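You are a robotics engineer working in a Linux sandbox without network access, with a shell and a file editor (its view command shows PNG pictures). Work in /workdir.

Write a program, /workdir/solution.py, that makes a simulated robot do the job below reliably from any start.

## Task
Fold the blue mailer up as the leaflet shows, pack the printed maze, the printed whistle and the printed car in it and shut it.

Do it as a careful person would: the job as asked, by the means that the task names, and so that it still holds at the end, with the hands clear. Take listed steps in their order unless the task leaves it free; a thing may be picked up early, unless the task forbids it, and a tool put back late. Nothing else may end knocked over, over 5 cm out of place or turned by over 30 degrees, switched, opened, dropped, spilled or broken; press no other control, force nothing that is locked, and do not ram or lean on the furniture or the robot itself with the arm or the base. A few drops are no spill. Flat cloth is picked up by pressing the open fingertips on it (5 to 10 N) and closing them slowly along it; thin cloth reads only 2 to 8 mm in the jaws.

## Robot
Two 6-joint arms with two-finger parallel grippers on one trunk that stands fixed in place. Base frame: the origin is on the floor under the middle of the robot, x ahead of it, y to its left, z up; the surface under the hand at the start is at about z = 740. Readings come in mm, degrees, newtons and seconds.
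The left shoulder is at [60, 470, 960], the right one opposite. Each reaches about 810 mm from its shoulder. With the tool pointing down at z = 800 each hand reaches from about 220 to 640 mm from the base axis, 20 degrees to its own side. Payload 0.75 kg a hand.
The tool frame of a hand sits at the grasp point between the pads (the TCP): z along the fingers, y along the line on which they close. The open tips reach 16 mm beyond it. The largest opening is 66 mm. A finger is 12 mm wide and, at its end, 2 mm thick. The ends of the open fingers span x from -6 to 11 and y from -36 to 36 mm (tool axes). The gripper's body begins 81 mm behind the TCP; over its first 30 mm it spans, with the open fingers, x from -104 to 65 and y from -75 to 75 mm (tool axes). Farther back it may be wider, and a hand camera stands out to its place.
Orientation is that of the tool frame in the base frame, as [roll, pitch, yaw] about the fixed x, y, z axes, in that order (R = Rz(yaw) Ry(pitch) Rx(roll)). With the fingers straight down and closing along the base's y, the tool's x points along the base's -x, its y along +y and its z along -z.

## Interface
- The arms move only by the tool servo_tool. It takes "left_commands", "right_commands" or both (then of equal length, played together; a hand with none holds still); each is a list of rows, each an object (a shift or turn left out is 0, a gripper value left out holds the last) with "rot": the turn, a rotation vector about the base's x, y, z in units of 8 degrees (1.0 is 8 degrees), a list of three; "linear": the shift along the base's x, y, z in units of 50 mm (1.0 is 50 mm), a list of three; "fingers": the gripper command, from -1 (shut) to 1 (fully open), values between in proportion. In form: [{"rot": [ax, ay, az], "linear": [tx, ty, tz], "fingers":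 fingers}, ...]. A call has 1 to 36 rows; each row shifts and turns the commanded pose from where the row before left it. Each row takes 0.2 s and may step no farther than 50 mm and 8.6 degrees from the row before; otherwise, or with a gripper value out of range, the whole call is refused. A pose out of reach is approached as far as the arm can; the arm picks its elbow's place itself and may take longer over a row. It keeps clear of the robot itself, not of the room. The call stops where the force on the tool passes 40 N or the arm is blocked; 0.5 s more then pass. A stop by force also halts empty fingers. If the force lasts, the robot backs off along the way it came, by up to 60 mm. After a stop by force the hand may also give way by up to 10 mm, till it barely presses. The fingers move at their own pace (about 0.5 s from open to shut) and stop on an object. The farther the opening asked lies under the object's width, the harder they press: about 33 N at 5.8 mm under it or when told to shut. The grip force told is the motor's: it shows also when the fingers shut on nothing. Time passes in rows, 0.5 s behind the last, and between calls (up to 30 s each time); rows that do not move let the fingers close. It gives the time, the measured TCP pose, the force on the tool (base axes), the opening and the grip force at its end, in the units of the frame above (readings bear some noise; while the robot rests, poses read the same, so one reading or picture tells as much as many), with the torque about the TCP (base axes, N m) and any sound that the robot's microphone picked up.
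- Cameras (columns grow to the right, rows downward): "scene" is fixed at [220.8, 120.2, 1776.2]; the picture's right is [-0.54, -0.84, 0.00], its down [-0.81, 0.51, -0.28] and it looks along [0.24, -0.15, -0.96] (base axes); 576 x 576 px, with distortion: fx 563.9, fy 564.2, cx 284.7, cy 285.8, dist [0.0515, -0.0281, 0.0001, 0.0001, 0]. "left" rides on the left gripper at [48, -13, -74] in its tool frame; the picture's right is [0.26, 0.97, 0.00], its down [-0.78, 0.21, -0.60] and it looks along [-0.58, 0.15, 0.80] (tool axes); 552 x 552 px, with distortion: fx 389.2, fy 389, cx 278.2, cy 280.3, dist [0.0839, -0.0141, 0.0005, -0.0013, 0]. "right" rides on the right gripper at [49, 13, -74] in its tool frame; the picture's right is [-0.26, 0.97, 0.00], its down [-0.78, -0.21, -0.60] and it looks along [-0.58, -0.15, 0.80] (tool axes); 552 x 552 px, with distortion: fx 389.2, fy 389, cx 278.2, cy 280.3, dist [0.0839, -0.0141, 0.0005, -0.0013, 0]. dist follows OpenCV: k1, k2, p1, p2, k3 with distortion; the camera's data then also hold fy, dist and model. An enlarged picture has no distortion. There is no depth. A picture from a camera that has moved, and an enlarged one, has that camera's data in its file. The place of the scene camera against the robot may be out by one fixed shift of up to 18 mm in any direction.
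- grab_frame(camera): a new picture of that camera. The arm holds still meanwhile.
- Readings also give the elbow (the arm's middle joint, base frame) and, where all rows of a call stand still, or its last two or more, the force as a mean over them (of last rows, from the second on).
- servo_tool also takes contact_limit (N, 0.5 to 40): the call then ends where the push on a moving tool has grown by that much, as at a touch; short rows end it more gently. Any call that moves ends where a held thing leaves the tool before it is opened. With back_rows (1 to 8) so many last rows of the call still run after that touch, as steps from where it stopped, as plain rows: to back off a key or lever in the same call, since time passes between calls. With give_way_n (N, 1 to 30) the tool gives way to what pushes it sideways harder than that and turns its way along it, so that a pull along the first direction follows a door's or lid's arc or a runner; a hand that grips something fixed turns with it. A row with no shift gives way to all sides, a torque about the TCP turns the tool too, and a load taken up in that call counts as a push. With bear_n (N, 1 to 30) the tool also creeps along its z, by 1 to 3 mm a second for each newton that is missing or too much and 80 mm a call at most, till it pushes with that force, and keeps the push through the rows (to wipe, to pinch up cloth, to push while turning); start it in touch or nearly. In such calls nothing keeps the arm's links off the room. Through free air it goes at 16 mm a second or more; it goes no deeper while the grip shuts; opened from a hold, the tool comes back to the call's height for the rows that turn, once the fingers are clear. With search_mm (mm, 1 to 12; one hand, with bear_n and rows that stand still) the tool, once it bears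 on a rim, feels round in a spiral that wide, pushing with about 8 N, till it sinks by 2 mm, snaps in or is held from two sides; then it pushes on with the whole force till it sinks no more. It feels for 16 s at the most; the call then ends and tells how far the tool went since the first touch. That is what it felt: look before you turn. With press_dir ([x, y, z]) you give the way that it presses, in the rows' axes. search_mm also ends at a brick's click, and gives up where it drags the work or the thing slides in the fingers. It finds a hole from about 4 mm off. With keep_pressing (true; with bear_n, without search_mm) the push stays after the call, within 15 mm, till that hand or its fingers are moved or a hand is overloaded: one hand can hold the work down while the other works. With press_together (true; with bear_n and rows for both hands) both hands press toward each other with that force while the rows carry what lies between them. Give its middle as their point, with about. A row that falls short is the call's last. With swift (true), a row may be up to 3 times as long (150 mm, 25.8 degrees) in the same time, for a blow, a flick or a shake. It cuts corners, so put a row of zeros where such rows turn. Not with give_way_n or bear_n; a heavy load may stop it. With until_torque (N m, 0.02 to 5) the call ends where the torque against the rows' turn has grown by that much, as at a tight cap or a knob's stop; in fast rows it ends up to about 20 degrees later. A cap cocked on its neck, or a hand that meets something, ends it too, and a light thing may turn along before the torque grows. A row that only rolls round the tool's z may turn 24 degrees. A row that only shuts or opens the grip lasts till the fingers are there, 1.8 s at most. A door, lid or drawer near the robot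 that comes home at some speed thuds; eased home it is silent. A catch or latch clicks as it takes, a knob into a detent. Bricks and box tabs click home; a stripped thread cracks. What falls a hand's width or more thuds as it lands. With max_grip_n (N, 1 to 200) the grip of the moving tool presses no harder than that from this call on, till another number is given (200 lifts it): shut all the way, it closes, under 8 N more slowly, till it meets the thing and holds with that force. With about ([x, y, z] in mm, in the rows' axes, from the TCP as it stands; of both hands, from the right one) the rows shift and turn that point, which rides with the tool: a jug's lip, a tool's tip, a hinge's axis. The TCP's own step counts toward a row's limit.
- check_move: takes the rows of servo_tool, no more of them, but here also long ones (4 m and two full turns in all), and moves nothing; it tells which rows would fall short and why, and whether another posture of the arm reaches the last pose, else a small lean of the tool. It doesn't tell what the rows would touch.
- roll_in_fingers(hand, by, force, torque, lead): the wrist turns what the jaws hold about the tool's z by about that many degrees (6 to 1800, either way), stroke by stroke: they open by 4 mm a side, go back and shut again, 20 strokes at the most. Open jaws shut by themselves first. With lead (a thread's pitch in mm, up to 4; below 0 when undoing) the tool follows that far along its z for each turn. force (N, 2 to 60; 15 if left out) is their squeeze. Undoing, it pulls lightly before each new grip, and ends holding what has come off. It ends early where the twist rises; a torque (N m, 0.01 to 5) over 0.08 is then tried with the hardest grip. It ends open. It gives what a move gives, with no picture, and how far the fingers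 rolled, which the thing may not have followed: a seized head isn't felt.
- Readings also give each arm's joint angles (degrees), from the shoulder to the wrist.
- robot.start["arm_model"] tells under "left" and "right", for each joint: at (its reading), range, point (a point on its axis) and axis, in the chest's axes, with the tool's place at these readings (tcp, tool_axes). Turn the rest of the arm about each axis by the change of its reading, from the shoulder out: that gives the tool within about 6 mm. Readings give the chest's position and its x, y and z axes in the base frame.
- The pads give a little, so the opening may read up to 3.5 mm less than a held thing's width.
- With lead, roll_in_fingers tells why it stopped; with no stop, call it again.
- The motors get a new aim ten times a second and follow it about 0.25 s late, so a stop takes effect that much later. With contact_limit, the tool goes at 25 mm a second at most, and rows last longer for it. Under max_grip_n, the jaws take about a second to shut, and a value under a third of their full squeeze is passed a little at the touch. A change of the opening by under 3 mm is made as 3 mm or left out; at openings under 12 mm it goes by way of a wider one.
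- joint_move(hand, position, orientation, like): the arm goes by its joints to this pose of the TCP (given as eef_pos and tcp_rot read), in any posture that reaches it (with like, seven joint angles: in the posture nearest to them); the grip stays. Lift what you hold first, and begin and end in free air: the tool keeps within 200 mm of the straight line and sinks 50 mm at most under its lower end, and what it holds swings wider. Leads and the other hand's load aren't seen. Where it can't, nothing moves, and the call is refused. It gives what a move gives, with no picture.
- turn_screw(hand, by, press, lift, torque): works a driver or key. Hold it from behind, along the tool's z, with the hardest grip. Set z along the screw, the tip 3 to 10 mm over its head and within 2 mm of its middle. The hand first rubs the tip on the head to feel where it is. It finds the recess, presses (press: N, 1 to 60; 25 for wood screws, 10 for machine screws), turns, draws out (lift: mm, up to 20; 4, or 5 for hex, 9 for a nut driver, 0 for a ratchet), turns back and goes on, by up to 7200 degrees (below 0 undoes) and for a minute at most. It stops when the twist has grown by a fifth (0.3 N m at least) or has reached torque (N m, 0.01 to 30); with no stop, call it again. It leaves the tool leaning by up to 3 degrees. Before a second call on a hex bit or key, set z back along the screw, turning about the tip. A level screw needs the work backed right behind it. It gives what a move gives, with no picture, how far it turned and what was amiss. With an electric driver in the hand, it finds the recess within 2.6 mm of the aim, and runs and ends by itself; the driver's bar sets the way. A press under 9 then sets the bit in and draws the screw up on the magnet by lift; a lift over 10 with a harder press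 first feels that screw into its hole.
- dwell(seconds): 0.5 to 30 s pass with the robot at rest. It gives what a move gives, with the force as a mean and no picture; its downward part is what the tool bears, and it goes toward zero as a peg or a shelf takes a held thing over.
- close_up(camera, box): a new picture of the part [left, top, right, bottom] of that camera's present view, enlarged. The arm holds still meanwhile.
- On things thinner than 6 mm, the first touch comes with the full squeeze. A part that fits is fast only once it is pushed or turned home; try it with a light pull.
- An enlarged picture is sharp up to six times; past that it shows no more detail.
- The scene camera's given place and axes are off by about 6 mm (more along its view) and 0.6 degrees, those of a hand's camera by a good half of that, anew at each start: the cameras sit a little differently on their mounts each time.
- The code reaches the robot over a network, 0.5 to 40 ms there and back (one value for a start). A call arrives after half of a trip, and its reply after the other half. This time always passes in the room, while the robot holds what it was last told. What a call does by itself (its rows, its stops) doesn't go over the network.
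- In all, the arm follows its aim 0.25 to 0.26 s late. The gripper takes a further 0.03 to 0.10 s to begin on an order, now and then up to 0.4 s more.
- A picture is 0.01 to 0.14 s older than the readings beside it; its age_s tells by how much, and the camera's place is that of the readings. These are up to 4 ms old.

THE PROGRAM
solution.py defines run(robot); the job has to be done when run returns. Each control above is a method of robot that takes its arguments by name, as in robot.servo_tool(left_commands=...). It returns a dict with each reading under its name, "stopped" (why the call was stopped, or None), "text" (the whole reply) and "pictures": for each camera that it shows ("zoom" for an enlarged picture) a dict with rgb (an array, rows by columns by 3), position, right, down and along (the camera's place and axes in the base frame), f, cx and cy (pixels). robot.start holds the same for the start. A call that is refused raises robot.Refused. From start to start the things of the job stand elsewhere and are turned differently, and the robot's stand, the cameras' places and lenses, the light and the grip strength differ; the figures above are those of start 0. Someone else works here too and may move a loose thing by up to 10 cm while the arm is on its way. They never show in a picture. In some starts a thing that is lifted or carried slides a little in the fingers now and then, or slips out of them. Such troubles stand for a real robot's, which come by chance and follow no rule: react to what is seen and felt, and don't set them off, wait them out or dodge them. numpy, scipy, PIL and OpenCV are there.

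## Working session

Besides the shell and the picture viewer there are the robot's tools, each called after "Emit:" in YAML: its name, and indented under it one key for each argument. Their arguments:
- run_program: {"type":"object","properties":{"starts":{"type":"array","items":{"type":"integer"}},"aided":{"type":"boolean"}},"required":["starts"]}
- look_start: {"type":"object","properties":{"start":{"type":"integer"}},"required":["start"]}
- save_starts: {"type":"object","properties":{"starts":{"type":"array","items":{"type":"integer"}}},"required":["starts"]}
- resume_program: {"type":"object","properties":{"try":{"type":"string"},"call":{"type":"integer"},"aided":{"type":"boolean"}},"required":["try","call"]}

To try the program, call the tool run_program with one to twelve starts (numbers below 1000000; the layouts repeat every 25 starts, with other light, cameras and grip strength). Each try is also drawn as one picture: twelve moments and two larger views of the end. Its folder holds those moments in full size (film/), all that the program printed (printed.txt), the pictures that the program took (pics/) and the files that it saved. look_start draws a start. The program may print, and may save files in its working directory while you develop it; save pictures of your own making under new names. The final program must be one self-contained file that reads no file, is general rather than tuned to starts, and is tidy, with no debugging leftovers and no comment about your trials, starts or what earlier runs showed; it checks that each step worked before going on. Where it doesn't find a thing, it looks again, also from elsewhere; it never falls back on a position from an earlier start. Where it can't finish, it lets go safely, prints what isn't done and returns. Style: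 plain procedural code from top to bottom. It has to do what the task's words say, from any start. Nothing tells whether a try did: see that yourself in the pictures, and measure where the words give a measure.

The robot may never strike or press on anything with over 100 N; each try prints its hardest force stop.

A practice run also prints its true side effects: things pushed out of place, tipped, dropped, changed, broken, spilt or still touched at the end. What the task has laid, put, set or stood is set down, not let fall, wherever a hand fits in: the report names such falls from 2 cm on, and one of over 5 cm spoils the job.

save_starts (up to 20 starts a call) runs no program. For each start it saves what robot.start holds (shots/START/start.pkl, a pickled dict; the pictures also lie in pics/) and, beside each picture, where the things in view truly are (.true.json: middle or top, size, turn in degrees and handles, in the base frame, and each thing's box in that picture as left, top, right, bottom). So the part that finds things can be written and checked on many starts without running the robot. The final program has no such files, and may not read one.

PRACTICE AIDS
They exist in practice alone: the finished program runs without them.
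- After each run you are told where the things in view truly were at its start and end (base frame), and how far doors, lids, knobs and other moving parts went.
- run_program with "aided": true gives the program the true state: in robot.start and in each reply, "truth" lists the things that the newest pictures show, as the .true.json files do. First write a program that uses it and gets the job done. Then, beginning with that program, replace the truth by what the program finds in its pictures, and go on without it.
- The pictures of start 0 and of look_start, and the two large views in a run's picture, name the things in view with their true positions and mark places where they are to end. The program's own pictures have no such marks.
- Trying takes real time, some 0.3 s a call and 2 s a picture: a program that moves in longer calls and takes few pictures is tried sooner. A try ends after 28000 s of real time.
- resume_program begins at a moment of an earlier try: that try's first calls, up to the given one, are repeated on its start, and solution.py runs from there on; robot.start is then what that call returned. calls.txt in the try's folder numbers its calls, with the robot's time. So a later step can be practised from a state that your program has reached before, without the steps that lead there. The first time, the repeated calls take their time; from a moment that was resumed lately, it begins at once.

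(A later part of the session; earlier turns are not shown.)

```bash
cd /workdir && cat src/3_vision.py
```

```text
# ---------------------------------------------------------------- seeing the mailer

def camera_pose(picture):
    return pose(np.stack([picture['right'], picture['down'], picture['along']], 1), picture['position'])


def make_view(picture, camera):
    """A picture with its camera's pose, its tone (0 on wood, 1 on blue card) and a mask of the grey robot."""
    rgb = cv2.GaussianBlur(picture['rgb'].astype(np.float32), (0, 0), 0.7)
    blueness = (rgb[..., 2] - rgb[..., 0]) / (rgb[..., 2] + rgb[..., 0] + 12)
    card = np.median(np.r_[blueness[blueness > 0.15], [0.35] * 500])
    wood = np.median(np.r_[blueness[(blueness < -0.18) & (rgb[..., 0] > 90)], [-0.33] * 500])
    tone = np.clip((blueness - wood) / (card - wood), 0, 1)
    grey = ((tone > 0.17) & (tone < 0.62)).astype(np.uint8)
    robot = cv2.dilate(cv2.morphologyEx(grey, cv2.MORPH_OPEN, np.ones((9, 9))), np.ones((7, 7)))
    lens = np.array([[picture['f'], 0, picture['cx']], [0, picture.get('fy', picture['f']), picture['cy']], [0, 0, 1]])
    return SimpleNamespace(rgb=rgb, tone=tone, robot=robot, camera=camera, lens=lens,
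                           dist=np.array(picture.get('dist', np.zeros(5)), float))


def hand_view(hand):
    picture = call('grab_frame', camera=hand)['pictures'][hand]
    q = inverse(hand, read_pose(hand))
    view = make_view(picture, forward(hand, q + S.offsets[hand] - S.slack[hand] * S.drift[hand]) @ S.mount[hand])
    view.q, view.drift = q, S.drift[hand]
    return view


def scene_view():
    picture = call('grab_frame', camera='scene')['pictures']['scene']
    return make_view(picture, camera_pose(picture))


def project(view, points, camera=None):
    camera = view.camera if camera is None else camera
    local = (points - camera[:3, 3]) @ camera[:3, :3]
    xy = local[..., :2] / np.maximum(local[..., 2:], 1)
    square = np.minimum((xy ** 2).sum(-1, keepdims=True), 2)
    xy = xy * (1 + view.dist[0] * square + view.dist[1] * square ** 2) + (
        2 * xy * (xy @ view.dist[[3, 2]])[..., None] + square * view.dist[[3, 2]])
    return xy * view.lens.diagonal()[:2] + view.lens[:2, 2]


def sample(image, pixels, outside=0):
    return map_coordinates(image, [pixels[..., 1], pixels[..., 0]], order=1, cval=outside)


def distance_to_card(eye, points, frames):
    """How far from the eye the rays through the points first meet card."""
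    origin = np.einsum('kj,kji->ki', eye - frames[:, :3, 3], frames[:, :3, :3])[:, None]
    rays = unit(points - eye) @ frames[:, :3, :3]
    length = -origin[..., 2] / (rays[..., 2] + 1e-9)
    met = (panel_at(origin + length[..., None] * rays) == np.arange(len(frames))[:, None]) & (length > 0)
    return np.where(met, length, np.inf).min(0, initial=np.inf)


def visible_edges(view, frames, names=NAMES):
    """Where the picture should turn from blue to not blue: at the outline and beside the brown cut edges."""
    chosen = np.isin(EDGE_PANEL, [NAMES.index(name) for name in names])
    owner, eye = EDGE_PANEL[chosen], view.camera[:3, 3]
    middle = place_points(frames, owner, EDGE_POINT[chosen])
    outward = place_points(frames, owner, EDGE_NORMAL[chosen], True)
    to_eye, face = unit(eye - middle), frames[owner, :3, 2]
    side = np.sign((face * to_eye).sum(1))[:, None]
    across = np.cross(np.cross(face, outward), to_eye)
    weight, facing = norm(across, axis=1), (outward * to_eye).sum(1)
    across = unit(across) * np.sign((across * (outward * abs((face * to_eye).sum(1))[:, None]
                                               - side * face * facing[:, None])).sum(1))[:, None]
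    near, far = middle + side * face * CARD / 2, middle - side * face * CARD / 2
    stripe = EDGE_CUT[chosen] & (facing > 0.35 * weight)
    inside = distance_to_card(eye, near - 2.5 * across, frames)
    beyond = distance_to_card(eye, np.where(facing[:, None] > 0, far, near) + 3 * across, frames)
    reach = norm(eye - middle, axis=1)
    seen = (inside > reach - 4) & ((middle - eye) @ view.camera[:3, 2] > 40) & (weight > 0.3)
    use = np.r_[seen & np.isfinite(inside) & (stripe | np.isinf(beyond)),
                seen & stripe & np.isfinite(beyond) & (beyond > reach + 4)]
    points, across = np.r_[near, far][use], np.r_[across, -across][use]
    pixels = project(view, points)
    along = project(view, points + np.cross(across, unit(eye - points))) - pixels
    normals = unit(along[:, ::-1] * [1, -1])
    normals *= np.sign(((project(view, points + across) - pixels) * normals).sum(1))[:, None]
    local = np.r_[EDGE_POINT[chosen] + side * Z * CARD / 2, EDGE_POINT[chosen] - side * Z * CARD / 2][use]
    return SimpleNamespace(owner=np.r_[owner, owner][use], local=local, points=points, pixels=pixels,
                           normals=normals, weight=np.r_[weight, weight][use])


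def edge_match(view, pixels, normals, slack):
    """For each expected edge, 1 if one is there within slack pixels, 0 if not; and whether it is in plain view."""
    blurred = view.__dict__.setdefault('blurred', {})
    if slack not in blurred:
        disc = cv2.getStructuringElement(cv2.MORPH_ELLIPSE, (2 * slack - 1, 2 * slack - 1))
        blue = np.clip((view.tone - 0.5) / 0.3, 0, 1)
        blurred[slack] = [cv2.GaussianBlur(image, (0, 0), slack / 3) for image in (blue, 1 - cv2.erode(blue, disc))]
    blue, not_blue = blurred[slack]
    in_view = sample(view.robot, pixels, 1) == 0
    return sample(blue, pixels - slack * normals) * sample(not_blue, pixels) * in_view, in_view


def edge_score(view, edges, slack, pixels=None):
    match, in_view = edge_match(view, edges.pixels if pixels is None else pixels, edges.normals, slack)
    return (match - 0.25 * in_view) @ edges.weight


def slack_pixels(view, box, millimetres):
    return int(np.ceil(1 + millimetres * view.lens[0, 0] / norm(view.camera[:3, 3] - box[:3, 3])))


def search_place(views, box, angles, names, span, twist, step):
    """The box pose, up to span mm and twist degrees from the given one, whose edges fit the pictures best."""
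    shifts = np.mgrid[-span:span + 1:step, -span:span + 1:step, 0:1].reshape(3, -1).T
    yaws = np.arange(-twist, twist + 0.1, step / 3)
    scores = np.zeros((len(yaws), len(shifts)))
    for view in views:
        edges = visible_edges(view, panel_frames(box, angles), names)
        every = slice(None, None, 1 + len(edges.points) * scores.size // 4000000)
        edges = SimpleNamespace(**{key: value[every] for key, value in vars(edges).items()})
        for row, yaw in zip(scores, yaws):
            points = (edges.points - box[:3, 3]) @ turn(yaw * Z).T + box[:3, 3]
            row += edge_score(view, edges, slack_pixels(view, box, 0.8 * step), project(view, points + shifts[:, None]))
    row, column = np.unravel_index(scores.argmax(), scores.shape)
    return shift(shifts[column]) @ box @ flat_pose(0, 0, yaws[row], 0)


def search_angle(views, box, angles, name, low, high):
    """The fold angle between low and high whose edges fit the pictures best."""
    values = np.arange(low, high + 0.1, 1.5 if name in ('back', 'lid') else 2.5)
    scores = [sum(edge_score(view, visible_edges(view, frames), slack_pixels(view, box, 2.5)) for view in views)
              for frames in (panel_frames(box, {**angles, name: value}) for value in values)]
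    return values[np.argmax(scores - 0.02 * abs(values - angles[name]))]


def locate_edges(image, pixels, normals, reach):
    """The steepest fall of the image along each normal: where it is and how steep."""
    steps = np.arange(-reach - 1, reach + 1.01, 0.25)
    profile = sample(image, pixels[:, None] + steps[:, None] * normals[:, None], np.nan)
    fall = np.nan_to_num(profile[:, :-8] - profile[:, 8:])
    best = (fall * (1 - 0.3 * (steps[4:-4] / reach) ** 2)).argmax(1)
    inner = (best > 0) & (best < fall.shape[1] - 1)
    return pixels + steps[best + 4, None] * normals, fall[np.arange(len(best)), best] * inner


def measured_edges(view, frames, reach):
    """The expected edges that the picture shows, with the pixels at which it shows them."""
    edges = visible_edges(view, frames)
    edges.pixels, fall = locate_edges(view.tone, edges.pixels, edges.normals, reach)
    good = (fall > 0.22) & (sample(view.robot, edges.pixels, 1) == 0) & (
        sample(view.tone, edges.pixels - 2 * edges.normals) > 0.7)
    return SimpleNamespace(**{key: value[good] for key, value in vars(edges).items()})


def edge_errors(view, edges, points, camera=None):
    return ((project(view, points, camera) - edges.pixels) * edges.normals).sum(1) * edges.weight


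def refine(views, box, angles):
    """Fit the box pose and all fold angles to the edges; each camera may be a little out of place."""
    first = np.array([angles[name] for name in NAMES[1:]])
    spread = np.r_[4, 4, 1.5, np.where(abs(first) < 4, 1.0, 3.0), [0.3] * 3 * len(views)]

    def state(x):
        return box @ flat_pose(*x[:3], 0), dict(zip(NAMES[1:], first + x[3:len(NAMES) + 2]))

    def errors(x):
        frames = panel_frames(*state(x))
        return np.concatenate([edge_errors(view, edges, place_points(frames, edges.owner, edges.local) + misplaced)
                               for view, edges, misplaced in zip(views, found, x[len(NAMES) + 2:].reshape(-1, 3))])

    x = np.zeros(len(spread))
    for reach in (8, 5, 3):
        found = [measured_edges(view, panel_frames(*state(x)), reach) for view in views]
        x = least_squares(lambda x: np.r_[soften(errors(x), reach / 4) / 2, x / spread], x, max_nfev=8).x
    return state(x)


def soften(errors, scale):
    """Errors whose squares grow only slowly beyond scale, so that stray edges count little."""
    return np.sign(errors) * scale * np.sqrt(np.log1p((errors / scale) ** 2))


def fit_quality(views, box, angles, names=NAMES):
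    """The share of the expected edges that the pictures show, and how many were expected."""
    shown = expected = 0
    for view in views:
        edges = visible_edges(view, panel_frames(box, angles), names)
        match, in_view = edge_match(view, edges.pixels, edges.normals, slack_pixels(view, box, 2))
        shown, expected = shown + (match > 0.3).sum(), expected + in_view.sum()
    return shown / (expected + 5), expected


def track(views, ranges):
    """Update the box pose and the fold angles. ranges: panels that may have moved much, and between which angles."""
    moved = [n for name in ranges for n in carried_by(name)]
    steady = [name for name in NAMES if name not in moved]
    for searches in ([(12, 4, 3)], [(120, 32, 8), (9, 4, 3)]):
        box, angles = S.box, dict(S.angles)
        for search in searches:
            box = search_place(views, box, angles, steady, *search)
        for name, (low, high) in ranges.items():
            angles[name] = search_angle(views, box, angles, name, low, high)
        box, angles = refine(views, box, angles)
        share, expected = fit_quality(views, box, angles)
        if share > 0.6 and expected > 30:
            S.box, S.angles = box, angles
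            return True
    return False


def view_pose(hand, target, leaning, distance):
    """The hand pose from which its camera sees the target above the fingers."""
    rotation = tilt(hand, *leaning)
    sight = apply(S.mount[hand], distance * unit([0, -0.22, 1]))
    return pose(rotation, target - rotation @ sight)


WATCH = [(10, 0, 225), (35, 10, 200), (20, 20, 150), (60, 5, 85), (35, 5, 90), (70, 10, 140), (45, 20, 45), (15, 25, 0)]


def information(hand, tips, states, other_arm):
    """What a picture from this pose would tell about the small changes between the first state and the others."""
    view = SimpleNamespace(**{**vars(S.bare_view[hand]), 'camera': tips @ S.mount[hand]})
    edges = visible_edges(view, states[0])
    free = (sample(view.robot, edges.pixels, 1) == 0) & (cKDTree(project(view, other_arm)).query(edges.pixels)[0] > 20)
    slopes = np.array([edge_errors(view, edges, place_points(frames, edges.owner, edges.local)) * free
                       for frames in states[1:]])
    return slopes @ slopes.T


def choose_views(hand, names, distance):
    """The two hand poses that best show where the mailer is and how far the named panels are folded."""
    frames, tree, other = panel_frames(S.box, S.angles), obstacles(hand), OTHER[hand]
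    states = [frames] + [panel_frames(S.box @ flat_pose(*change, 0), S.angles) for change in (U, V, Z / 2)] + [
        panel_frames(S.box, {**S.angles, name: S.angles[name] + 2}) for name in names]
    other_arm = arm_cloud(other, S.goal[other], opening(other))[::4]
    middle = apply(S.box, [0, 30 * SIDE[hand], 30])
    targets = [middle] + [(middle + 3 * apply(frames[NAMES.index(name)], np.r_[PANELS[name][3].mean(0), 0])) / 4
                          for name in names[:2]]
    options = []
    for target in targets:
        for leaning in WATCH:
            for aside in (0, 40, 80, 130):
                tips = view_pose(hand, target + aside * SIDE[hand] * V, leaning, distance)
                if reachable(hand, tips, 6) and clearance(hand, tips, OPEN, tree) > 28:
                    options.append((tips, leaning, information(hand, tips, states, other_arm)))
                    break
    known = np.eye(len(states) - 1) / 10
    pairs = [(np.trace(inv(known + a[2] + b[2])) * (1 + gap(a[0], b[0])[1] / 200), a[0], b[0])
             for a in options for b in options if a[1] < b[1]]
    if not pairs:
        raise Setback('no view of the mailer')
    return sorted(min(pairs, key=lambda pair: pair[0])[1:], key=lambda tips: gap(S.goal[hand], tips)[1])


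def look(hand, ranges=None):
    """See how the mailer stands, with one hand's camera from two places; if in doubt, look from elsewhere too."""
    views = []
    for distance in (300, 400):
        for tips in choose_views(hand, list(ranges or {}), distance):
            fly_out(hand, tips, OPEN)
            views.append(hand_view(hand))
        if track(views, ranges or {}):
            return
    raise Setback('the mailer is not where it was')


# ---------------------------------------------------------------- calibration on the flat blank

FINGER_LINES = np.array([[(8.5, 1.1, -0.1), (14.5, 14.4, -30.1)], [(6.1, -0.1, -1.6), (-4.9, 0.1, -2.5)],
                         [(-0.5, -0.25, -0.3), (-11.1, 2.7, -30.3)]])  # the outline of a finger near its tip
FINGER_INWARD = np.array([(-1, 0, 0), (0, 1, -1), (1, 1, 0)])
CALIBRATION_VIEWS = [((0, 0, 180), 330), ((25, -15, 235), 250), ((45, 5, 170), 240), ((15, 15, 120), 330),
                     ((65, 0, 90), 250), ((30, 30, 45), 330), ((50, 15, 0), 250), ((10, 20, -10), 240)]


def find_blank():
    """Find the flat blank in the scene picture; failing that, from above with the hands too."""
    views = [scene_view()]
    for hand in (None, 'right', 'left'):
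        if hand:
            jump(hand, view_pose(hand, np.array([340, 40 * SIDE[hand] - 60, TABLE]), (10, 0, 200), 480))
            views.append(hand_view(hand))
            jump(hand, rest_pose(hand))
        for view in views:
            for yaw in (0, -40, 40):
                box = search_place([view], flat_pose(310, -100, yaw), S.angles, NAMES, 180, 24, 9)
                box = search_place([view], box, S.angles, NAMES, 9, 4, 3)
                fit = locate_camera(view, box)
                if fit and fit.share > 0.75 and fit.count > 150:
                    S.box = box
                    return
    raise GiveUp('the flat mailer was not found')


def locate_camera(view, box):
    """The camera's pose in the frame of the flat blank and its weight, or None if too little of the blank shows."""
    given, frames = view.camera, panel_frames(box, S.angles)
    x = np.zeros(6)
    for reach in (14, 8, 5, 3):
        edges = measured_edges(view, frames, reach)
        result = least_squares(lambda x: np.r_[
            soften(edge_errors(view, edges, edges.points, given @ small_pose(x)), reach / 4), x[:3] / 25, x[3:] / 6], x)
        x = result.x
        view.camera = given @ small_pose(x)
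    share, expected = fit_quality([view], box, S.angles)
    found, view.camera = view.camera, given
    if share < 0.6 or expected < 40:
        return None
    spread = inv(result.jac.T @ result.jac) + np.diag([0.5] * 3 + [0.07] * 3) ** 2
    return SimpleNamespace(camera=inv(box) @ found, weight=np.linalg.cholesky(inv(spread)).T,
                           share=share, count=len(edges.points))


def finger_edges(views, mount):
    """Points on the outline of the open fingers, and where the pictures show them."""
    view, colour = views[0], np.mean([abs(view.rgb[..., 2] - view.rgb[..., 0]) for view in views], 0)
    shares = np.linspace(0.15, 0.85, 8)[:, None, None]
    points = (FINGER_LINES[:, 0] + shares * (FINGER_LINES[:, 1] - FINGER_LINES[:, 0])).reshape(-1, 3) + OPEN / 2 * V
    points, along, inward = (np.r_[rows, rows * [1, -1, 1]] for rows in (
        points, np.tile(FINGER_LINES[:, 1] - FINGER_LINES[:, 0], (8, 1)), np.tile(FINGER_INWARD, (8, 1))))
    pixels = project(view, points, mount)
    normals = unit((project(view, points + along / 100, mount) - pixels)[:, ::-1] * [1, -1])
    normals *= np.sign(((project(view, points + inward / 10, mount) - pixels) * normals).sum(1))[:, None]
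    pixels, fall = locate_edges(colour, pixels, normals, 14)
    return SimpleNamespace(points=points, pixels=pixels, normals=normals, weight=1.0 * (fall > 8))


def solve_calibration(sightings):
    """Joint offsets, joint slack, camera mounts and the blank's pose that explain all sightings together."""
    spread = np.r_[np.tile([3] * 6 + [0.03, 0.03, 0.08, 0.08, 0.08, 0.25] + [3.5, 3.5, 5, 0.4, 0.4, 0.4], 2), 20, 20, 3]
    given, box, fingers = dict(S.mount), S.box, {}

    def errors(x):
        rows = [x / spread]
        to_box = inv(box @ flat_pose(*x[36:], 0))
        for hand, values in zip(SIDE, x[:36].reshape(2, 18)):
            mount = given[hand] @ small_pose(values[12:])
            for view, fit in sightings[hand]:
                error = inv(fit.camera) @ to_box @ forward(hand, view.q + values[:6] - values[6:12] * view.drift) @ mount
                rows.append(soften(fit.weight @ np.r_[error[:3, 3], turn_vector(error[:3, :3])], 3))
            if fingers:
                rows.append(soften(edge_errors(sightings[hand][0][0], fingers[hand], fingers[hand].points, mount), 2) / 3)
        return np.concatenate(rows)

    x = np.zeros(len(spread))
    for _ in range(3):
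        x = least_squares(errors, x, x_scale=spread, max_nfev=25).x
        misfit = np.mean(abs(errors(x)[len(x):]))
        for hand, values in zip(SIDE, x[:36].reshape(2, 18)):
            S.offsets[hand], S.slack[hand], S.mount[hand] = values[:6], values[6:12], given[hand] @ small_pose(values[12:])
            fingers[hand] = finger_edges([view for view, _ in sightings[hand]], S.mount[hand])
    S.box = box @ flat_pose(*x[36:], 0)
    return misfit


def sight_blank(hand, leaning, distance):
    """One calibration picture, from as near to the wanted place as the arm gets."""
    middle, tree = apply(S.box, 50 * U), obstacles(hand)
    for aside, ahead in sorted(((aside, ahead) for aside in range(40, 200, 20) for ahead in (0, 40, 80)), key=sum):
        tips = view_pose(hand, middle + [ahead, aside * SIDE[hand], 0], leaning, distance)
        if reachable(hand, tips, 8) and clearance(hand, tips, OPEN, tree) >= 40:
            fly(hand, tips, OPEN)
            view = hand_view(hand)
            box = search_place([view], S.box, S.angles, NAMES, 60, 12, 6)
            fit = locate_camera(view, box)
            return [(view, fit)] if fit else []
    return []


def calibrate():
    """The arms' readings are degrees off; find by how much from pictures of the blank, whose shape is known."""
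    for _ in range(3):
        find_blank()
        sightings = {}
        for hand in SIDE:
            sightings[hand] = [sighting for view in CALIBRATION_VIEWS for sighting in sight_blank(hand, *view)]
            park(hand)
        if min(len(found) for found in sightings.values()) >= 5:
            misfit = solve_calibration(sightings)
            for hand, found in sightings.items():
                S.goal[hand], view = true_pose(hand), found[0][0]
                S.bare_view[hand] = SimpleNamespace(lens=view.lens, dist=view.dist,
                                                    robot=np.min([view.robot for view, _ in found], 0))
            if misfit < 1.2:
                return
    raise GiveUp('the arms could not be calibrated')
```

```bash
cd /workdir && cat src/4_fold.py
```

```text
# ---------------------------------------------------------------- holding and sliding the mailer

# Where a hand presses the mailer on the table: place, leaning, jaws, force. The open ones straddle the front wall.
HOLDS = {
    'lid': ((190, 68, CARD), (36, 5, 90), 0, 20),
    'floor': ((-28, 45, CARD), (28, 0, 90), 0, 18),
    'inner wall': ((0, 205, CARD), (15, 0, 180), 0, 15),
    'mid floor': ((0, 32, CARD), (32, 5, -20), 0, 25),
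    'outer wall': ((30, 150, CARD), (30, 0, 180), 0, 24),
    'tray': ((-62, 45, CARD), (8, -5, 102), OPEN, 24),
    'under tuck': ((-74, 20, CARD), (8, -1, 90), OPEN, 22),
    'wall top': ((-10, 90, HEIGHT + 4), (55, 0, 180), 0, 14),
}


def in_base(hand, direction):
    """A direction in a hand's own box coordinates, in the base frame."""
    return S.box[:3, :3] @ np.multiply(direction, [1, SIDE[hand], 1])


def touching(tips, width):
    """The pose raised so that the lowest corner of the fingertips is at the height their middle had."""
    return up(tips, 5.5 * abs(tips[2, 0]) + (width / 2 + 1) * abs(tips[2, 1]))


def settle(hand, direction):
    """Take the place where the hand came to rest along a direction as its goal; return how far short that is."""
    short = np.clip(held_back(hand, direction), -5, 7)
    S.goal[hand] = shift(-short * direction) @ S.goal[hand]
    return short


def bear_down(hand, tips, force):
    go(hand, [up(tips, 10)])
    go(hand, [tips], 4)
    stay(hand, push=-10 * Z)
    settle(hand, -Z)
    stay(hand, push=-force * Z)


def let_go():
    if S.holder:
        hand = S.holder
        retreat(hand)
        park(hand)


def hold(hand, name):
    """Press the mailer down with one hand, and see with the other that it has stayed where it was."""
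    if (S.holder, S.hold) == (hand, name):
        return
    if S.holder == hand:
        retreat(hand)
    let_go()
    park(OTHER[hand])
    place, leaning, width, force = HOLDS[name]
    tips = touching(at(hand, place, leaning), width)
    entry = [up(tips, 80)]
    if name == 'under tuck':
        entry.insert(0, shift(in_base(hand, (-26, 0, 25))) @ entry[0])
    fly(hand, entry[0], width)
    S.holder, S.hold = hand, name
    go(hand, entry)
    bear_down(hand, tips, force)
    before = S.box
    look(OTHER[hand])
    if not is_at(before, 12, 4):
        raise Setback('the mailer has moved')


def is_at(goal, distance=8, angle=2.5):
    return all(np.less(gap(S.box, goal), (distance, angle)))


def drag_way(hand, spots, goal):
    """Fingertip poses that take one of the spots along as the mailer slides to the goal."""
    for out in (20, 35):
        for u, w in spots:
            way = [touching(pose(tilt(hand, out, 0, 180), apply(blend(S.box, goal, share), [u, SIDE[hand] * w, CARD])), 0)
                   for share in np.linspace(0, 1, 9)]
            if all(reachable(hand, up(tips, height), 6) and 252 < tips[0, 3] < 520 for tips in way for height in (0, 60)):
                return way
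    return None


def drag(goal, spots):
    """Slide the mailer toward the goal with a fingertip of each hand pressed on it."""
    let_go()
    for share in (1, 0.5, 0.25):
        ways = {hand: drag_way(hand, spots, blend(S.box, goal, share)) for hand in SIDE}
        if all(ways.values()) and all(a[1, 3] - b[1, 3] > 135 for a, b in zip(ways['left'], ways['right'])):
            break
    else:
        raise Setback('no spots to drag the mailer by')
    for hand, way in ways.items():
        fly(hand, up(way[0], 60), 0)
    pushes = {}
    for hand, way in ways.items():
        bear_down(hand, way[0], 7)
        ways[hand] = straight_way(S.goal[hand], [up(tips, S.goal[hand][2, 3] - tips[2, 3]) for tips in way[1:]], 8)
        pushes[hand] = -7 * Z + 5 * unit(way[-1][:3, 3] - way[0][:3, 3])
    S.box = blend(S.box, goal, share)
    for hand in SIDE:
        S.trail[hand] = [up(S.goal[hand], 60)]
    play(ways, pushes=pushes)
    play({hand: straight_way(S.goal[hand], [up(S.goal[hand], 8), up(S.goal[hand], 60)], 12) for hand in SIDE})
    for hand in SIDE:
        S.trail[hand] = []
    park('left')


def pull(goal):
    """Slide the mailer to the goal by its standing front wall."""
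    let_go()
    park('left')
    start, tips = S.box, S.box @ panel_frame('front') @ pose(axes(U + 0.2 * V, -V), [-WALL_U - HEIGHT + 16, -42, 0])
    fly('right', back(tips, 60), 40)
    go('right', [tips], 10)
    stay('right', 4, jaws=0)
    S.box = goal
    go('right', [blend(start, goal, share) @ inv(start) @ tips for share in np.linspace(0, 1, 7)[1:]], 8)
    stay('right', 3, jaws=40)
    go('right', [back(S.goal['right'], 60)])


def slide(goal):
    if S.angles['front'] > 70:
        pull(goal)
    else:
        on_lid = [(90, 115), (180, 100), (90, 70)] if S.angles['back'] < 5 else []
        drag(goal, on_lid + [(-10, 140), (-10, 200)])
    look('right')


# ---------------------------------------------------------------- the folds
# A crease keeps about 0.6 of the angle that it is bent to, so each fold goes well past its aim and waits there.

def pry(hand, hinge, outward, length, leaning, top, force):
    """Tip a flap up off the table by pushing a fingertip on its cut edge; the other hand leans against the push."""
    outward, root = in_base(hand, outward), at(hand, hinge, leaning)

    def edge(radius, angle=0, height=0):
        return finger_at(shift(radius * (cos(angle) * outward + sin(angle) * Z) + height * Z) @ root, outward)

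    def toward_hinge(tips):
        return force * unit(root[:3, 3] - finger_at(tips, -outward)[:3, 3])

    fly(hand, edge(length + 8, 0, 45), OPEN)
    go(hand, [edge(length + 7, 0, 8)], 12)
    go(hand, [edge(length + 7)], 3)
    stay(hand, push=-7 * Z)
    root = up(root, settle(hand, -Z))
    go(hand, [edge(length - 3)], 2, push=-2 * Z)
    length += settle(hand, -outward) - 4
    holder, weight = S.holder, HOLDS[S.hold][3] * Z
    play({hand: [edge(length)] * 2, holder: [S.goal[holder]] * 2},
         pushes={hand: -0.7 * force * outward - 2 * Z, holder: 0.35 * force * outward - weight})
    go(hand, [edge(length, angle, 0.5) for angle in sweep(0, top, 5.5)], 9, push=toward_hinge)
    dwell(6)
    play({hand: [edge(length + 3, top)], holder: [S.goal[holder]]}, pushes={holder: -weight})
    go(hand, [edge(length + 17, top), edge(length + 30, top, 30)], 8)


def pry_wing():
    hold('left', 'lid')
    pry('right', (195, WING_W, 0), V, 56.5, (8, 0, 180), 42, 10)
    S.angles['right wing'] = 17


def behind_lid(angle, w, radius=130, slope=25, offset=0):
    """The open right hand from the side, its lower finger on the outer face of the back wall and lid."""
    def along(a):
        return cos(a) * U + sin(a) * Z

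    rolled = min(angle, 92)
    z = cos(slope) * V - sin(slope) * Z
    y = unit(along(rolled + 90) - z * (along(rolled + 90) @ z))
    x = np.cross(y, z) * -np.sign(np.cross(y, z) @ along(rolled))
    finger = np.array([WALL_U, -w, CARD / 2]) + radius * along(angle) + (offset - 2) * along(angle + 90)
    return S.box @ pose(axes(z, x), finger + OPEN / 2 * y)


def lift_lid():
    """Reach under the raised wing and bend the back wall half way up, so that the lid clears the leaflet."""
    hold('left', 'floor')
    fly('right', behind_lid(0, 165, slope=33, offset=50), OPEN)
    go('right', [behind_lid(0, 160, slope=33, offset=10)], 12)
    go('right', [behind_lid(angle, w, slope=slope, offset=offset) for angle, w, slope, offset in (
        (0, 135, 33, 8), (0, 115, 33, 7), (4, 105, 33, 0), (8, 95, 33, -3), (14, 85, 28, -6))], 4)
    go('right', [behind_lid(angle, 75) for angle in sweep(14, 90, 5)], 10)
    dwell(15)
    go('right', [behind_lid(angle, 75) for angle in (75, 60, 45)] + [behind_lid(43, 180)], 12)
    S.angles['back'] = 45


def next_peak(name, first, aim):
    """How far to bend a crease: first at the first go, and then farther by what it has stayed short of the aim."""
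    S.peaks[name] = first if name not in S.peaks else S.peaks[name] + np.clip((aim - S.angles[name]) / 0.9, 0, 6)
    return S.peaks[name]


def fold_back():
    hold('left', 'inner wall')
    start, peak = S.angles['back'] - 8, next_peak('back', 148, 88)

    def place(angle, w=72):
        return behind_lid(angle, w, np.interp(angle, [50, 100], [130, 88]))

    fly('right', up(place(start, 190), 50), OPEN)
    go('right', [place(start, 180), place(start)], 12)
    go('right', [place(angle) for angle in sweep(start, peak, 5)], 12)
    dwell(25)
    go('right', [behind_lid(angle, 74, 88) for angle in sweep(peak, 82, 14)] + [behind_lid(82, 190, 88)], 12)
    S.angles['back'] = 88


def pry_front():
    hold('left', 'mid floor')
    pry('right', (-WALL_U, 40, 0), -U, HEIGHT, (0, 9, 90), 42, 9)
    S.angles['front'] = 15


def before_front(angle, w, yaw, width, steepest, away=0):
    """The right hand astride the front wall, its near finger on the outer face just under the edge."""
    lean = np.interp(angle, [30, 100], [10, steepest])
    along, inward = -cos(angle) * U + sin(angle) * Z, sin(angle) * U + cos(angle) * Z
    overlap = -sin(lean + 6) * U + cos(lean + 6) * Z if angle < 84 - lean else along
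    finger = np.array([-WALL_U - away, w, CARD / 2]) + HEIGHT * along - CARD / 2 * inward - 14 * overlap
    tips = pose(turn(-lean * V) @ tilt('right', 0, 0, yaw), [finger[0], -w, max(finger[2], 6)])
    return S.box @ finger_at(tips, -U, width)


def bend_front(peak, seconds, rest, **grip):
    start = S.angles['front']
    fly('right', up(before_front(start, away=12, **grip), 55), grip['width'])
    go('right', [before_front(start, away=12, **grip)], 10)
    for first, last in ((start, (start + peak) / 2), ((start + peak) / 2, peak)):
        inward = in_base('right', (sin((first + last) / 2), 0, cos((first + last) / 2)))
        go('right', [before_front(angle, **grip) for angle in sweep(first, last, 5)], 6, push=2.5 * inward)
    if peak > 135:
        stay('right', push=-10 * Z)  # the ears now lie on the side walls and have to give
    dwell(seconds)
    go('right', [before_front(angle, **grip) for angle in sweep(peak, rest - 11, 6)], 8)
    go('right', [up(before_front(rest - 13, **grip), 55)], 12)
    S.angles['front'] = rest


def lift_front():
    hold('left', 'mid floor')
    bend_front(90, 1, 43, w=52, yaw=90, width=OPEN, steepest=15)


def fold_front():
    hold('left', 'outer wall')
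    bend_front(next_peak('front', 150, 89), 25, 88, w=20, yaw=109, width=40, steepest=25)


def fold_ear(hand, end):
    """Sweep an ear in with the shut fingers, low down so that its wall is not tipped back."""
    hold(OTHER[hand], 'outer wall' if hand == 'right' else 'tray')
    name, e = f'{hand} {end} ear', 1 if end == 'back' else -1

    def place(angle, height, away=0):
        if end == 'back':
            leaning = (50, np.interp(angle, [20, 130], [-10, 10]), np.interp(angle, [100, 135], [20, 0]))
        else:
            leaning = (50, np.interp(angle, [110, 150], [10, 3]), 160)
        along, outward = np.array([-e * sin(angle), cos(angle), 0]), np.array([e * cos(angle), sin(angle), 0])
        return at(hand, np.array([e * WALL_U, EAR_W, height]) + 43 * along + (5 + away) * outward, leaning)

    start, peak = S.angles[name] - 6, min(next_peak(name, 148, 88), 156)
    fly(hand, up(back(place(start, 19, 12), 70), 10), 0)
    go(hand, [place(start, 19, 12)], 12)
    go(hand, [place(angle, np.interp(angle, [60, 148], [19, 17])) for angle in sweep(start, peak, 11)], 6)
    dwell(15)
    go(hand, [place(angle, 17) for angle in sweep(peak, 82, 16)], 8)
    go(hand, [back(place(82, 19, 3), 90)])
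    S.angles[name] = 88


def straighten(end):
    """Nudge the front or back wall upright again; folding its ears leaves it leaning out."""
    hold('right', 'tray')
    if end == 'back':
        start, finish = (at('left', (u, 118, 125), (75, -10, 110)) for u in (108, 56))
    else:
        start, finish = (at('left', (u, 62, 45), (10, 20, 150)) for u in (-86, -62))
    fly('left', back(start, 50), 0)
    go('left', [start], 12)
    go('left', [finish], 8 if end == 'back' else 4)
    go('left', [blend(finish, start, 0.6), back(blend(finish, start, 0.6), 60)], 12)
    S.angles[end] = 88


def flatten_wing(hand):
    """Bend a lid wing back out of the way of the side wall that has to pass it."""
    hold(OTHER[hand], 'tray')
    name = hand + ' wing'
    S.peaks[name] = S.peaks.get(name, -21) - 6

    def place(angle, away=0):
        point = apply(panel_frame(name, {name: angle}), [LID_U + 55, SIDE[hand] * (WING_W + 44), 5 + away])
        return at(hand, point * [1, SIDE[hand], 1], (75, 15, 110))

    start = place(S.angles[name], 15)
    fly(hand, back(start, 50), 0)
    go(hand, [start], 12)
    go(hand, [place(angle) for angle in sweep(S.angles[name], S.peaks[name], 8)], 6)
    dwell(8)
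    go(hand, [place(0, 12), back(place(0, 12), 60)], 10)
    S.angles[name] = 0


def pry_side(hand):
    hold(OTHER[hand], 'tray')
    pry(hand, (-18, WALL_W + 65.2, 0), V, 70.9, (8, 0, 180), 40, 9)
    S.angles[hand + ' inner'] = 17


def lift_side(hand):
    """Slide the lower finger under the raised inner wall to the outer wall, and bend that half way up."""
    hold(OTHER[hand], 'tray')

    def hook(w, z, slope=35):
        return finger_at(at(hand, (-10, WALL_W + w, z), (90 - slope, 0, 180)), -Z)

    def lifting(angle):
        return hook(57 * cos(angle) + 2.5 * sin(angle), CARD / 2 + 57 * sin(angle) - 2.5 * cos(angle),
                    np.interp(angle, [18, 90], [35, 50]))

    fly(hand, hook(170, 45, 45), OPEN)
    go(hand, [hook(155, 12)], 8)
    go(hand, [hook(w, z) for w, z in ((142, 7), (125, 6), (95, 8), (80, 10), (68, 14), (58, 18))], 4)
    for first, last in ((20, 55), (55, 90)):
        inward = in_base(hand, (0, -sin((first + last) / 2), cos((first + last) / 2)))
        go(hand, [lifting(angle) for angle in sweep(first, last, 5)], 6, push=2 * inward)
    dwell(15)
    go(hand, [lifting(angle) for angle in sweep(90, 48, 6)], 8)
    go(hand, [back(lifting(48), 90)])
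    S.angles[hand + ' outer'] = 50


def roll_side(hand):
    """Push the side up and curl its inner wall over the ears with the inner finger, then pinch the double wall."""
    hold(OTHER[hand], 'tray')
    inward = in_base(hand, -V)

    def inner_finger(w, z, out, width=OPEN):
        yaw = -np.interp(w, [0, 70], [0, 19])
        return finger_at(at(hand, (-10, WALL_W + w, z), (out, 0, yaw)), inward, width)

    def curling(angle, radius):
        return -3 - radius * sin(angle), 66.7 + radius * cos(angle)

    fly(hand, inner_finger(105, 130, 8), OPEN)
    go(hand, [inner_finger(100, 88, 10)], 12)
    go(hand, [inner_finger(w, z, 12) for w, z in ((78, 86), (50, 92), (25, 100), (0, 104))]
       + [inner_finger(*curling(angle, 38 + angle / 9), 12 - angle / 22) for angle in range(15, 91, 15)], 6)
    S.angles.update({hand + ' outer': 52, hand + ' top': 54, hand + ' inner': 35})  # as it would spring back
    for angle, width in ((105, 56), (120, 50), (135, 42), (150, 32)):
        w, z = curling(angle, 48)
        go(hand, [inner_finger(w - 2, z, 8, width)], 4, width)
    shut = any(pinch_side(hand, force) for force in (13, 13, 18, 10))
    if shut:
        S.angles.update({hand + ' outer': 90, hand + ' top': 82, hand + ' inner': 98})
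        seat_tabs(hand)
    else:
        stay(hand, 3, jaws=OPEN, max_grip_n=200)
        go(hand, [at(hand, (-10, 90, 127), (0, 0, 0))])


def pinch_side(hand, force):
    """Pinch the double wall lightly and draw the hand up: that lifts the tabs over the floor to their slots."""
    def pinching(width, z):
        return at(hand, (-10, 90 - (width - 9) / 2, z), (width / 6, 0, 0))

    go(hand, [pinching(30, 15)], 5, 30)
    go(hand, [pinching(22, 15)] * 3, 5, 0, max_grip_n=force)
    go(hand, [pinching(19, 21), pinching(9, 34)], 2)
    stay(hand)
    return opening(hand) < 12


def seat_tabs(hand):
    """Slide the pinching fingers down the double wall: that draws the tabs into their slots."""
    stay(hand, 3, jaws=0, max_grip_n=22)
    go(hand, [at(hand, (-10, 90, 17), (1.5, 0, 0))], 3, push=-12 * Z)
    stay(hand, 3, jaws=33, max_grip_n=200)
    go(hand, [at(hand, (-10, 90, 127), (0, 0, 0))])


def latch_side(hand, pinch_first):
    """Press on the top of a double wall so that its tabs click home."""
    hold(OTHER[hand], 'tray')
    if pinch_first:
        fly(hand, at(hand, (-10, 90, 127), (0, 0, 0)), 33)
        go(hand, [at(hand, (-10, 90, 34), (1.5, 0, 0))], 12)
        seat_tabs(hand)
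    tips = touching(at(hand, (-10, 89, HEIGHT + 4), (55, 5, 5)), 0)
    fly(hand, up(tips, 45), 0)
    bear_down(hand, tips, 15)
    retreat(hand)


def fold_tuck():
    """Pinch the tuck flap from the side and roll the hand."""
    hold('left', 'under tuck')

    def grip(angle):
        return S.box @ panel_frame('tuck', {'tuck': angle}) @ pose(axes(V, U), [TUCK_U + 38, -57, 0])

    start, peak = S.angles['tuck'], min(next_peak('tuck', 115, 62), 125)
    fly('right', back(grip(start), 60), 40)
    go('right', [grip(start)], 10)
    stay('right', 4, jaws=0)
    go('right', [grip(angle) for angle in sweep(start, peak, 6)], 25)
    dwell(3)
    go('right', [grip(angle) for angle in sweep(peak, 0.55 * peak, 6)], 25)
    stay('right', 3, jaws=40)
    go('right', [back(grip(0.55 * peak), 60)])
    S.angles['tuck'] = 0.55 * peak


def fold_wing(hand):
    hold(OTHER[hand], 'under tuck')
    name = hand + ' wing'

    def place(angle, away=0):
        point = apply(panel_frame(name, {name: angle}), [LID_U + 50, SIDE[hand] * (WING_W + 44), -5 - away])
        return at(hand, point * [1, SIDE[hand], 1], (70, np.interp(angle, [0, 160], [10, 25]), 0))

    start, peak = S.angles[name] - 15, min(next_peak(name, 160, 94), 168)
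    fly(hand, back(place(start, 5), 70), 0)
    go(hand, [place(start, 5)], 12)
    go(hand, [place(angle) for angle in sweep(start, peak, 8)], 7)
    dwell(15)
    go(hand, [place(angle) for angle in sweep(peak, 85, 12)], 9)
    go(hand, [back(place(85), 70)])
    S.angles[name] = 94


def over_lid(angle, radius, width, near, finger):
    """The right hand with its near or far finger at an angle and radius from the lid's hinge."""
    hinge = apply(panel_frame('back'), LID_U * U)
    tips = at('right', hinge + radius * np.array([-sin(angle), 0, cos(angle)]), (15, near, 96))
    return finger_at(tips, in_base('right', finger * U), width)


def close_lid():
    """Take the corner of lid and tuck between the fingers, which keeps the tuck bent, and swing it into the box."""
    hold('left', 'wall top')

    def guiding(angle):
        return over_lid(angle, 107, 44, np.interp(angle, [21, 87], [0, 25]), -1)

    start = S.angles['back'] + S.angles['lid'] - 67
    fly('right', up(guiding(start), 65), 44)
    go('right', [up(guiding(start), 30)], 12)
    go('right', [guiding(start)] + [guiding(angle) for angle in sweep(start, 86, 4.5)], 5)
    go('right', [pressing_lid(71)] * 3, 5, OPEN)
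    press_lid(71)


def pressing_lid(angle):
    return over_lid(angle - 1.5, 76, OPEN, np.interp(angle, [70, 90], [25, 10]), 1)


def press_lid(start):
    go('right', [pressing_lid(angle) for angle in sweep(start, 90, 3)], 4)
    stay('right', push=-6 * Z)
    dwell(20)
    go('right', [up(pressing_lid(90), 70)], 8)
    S.angles.update(lid=91, tuck=88)
```

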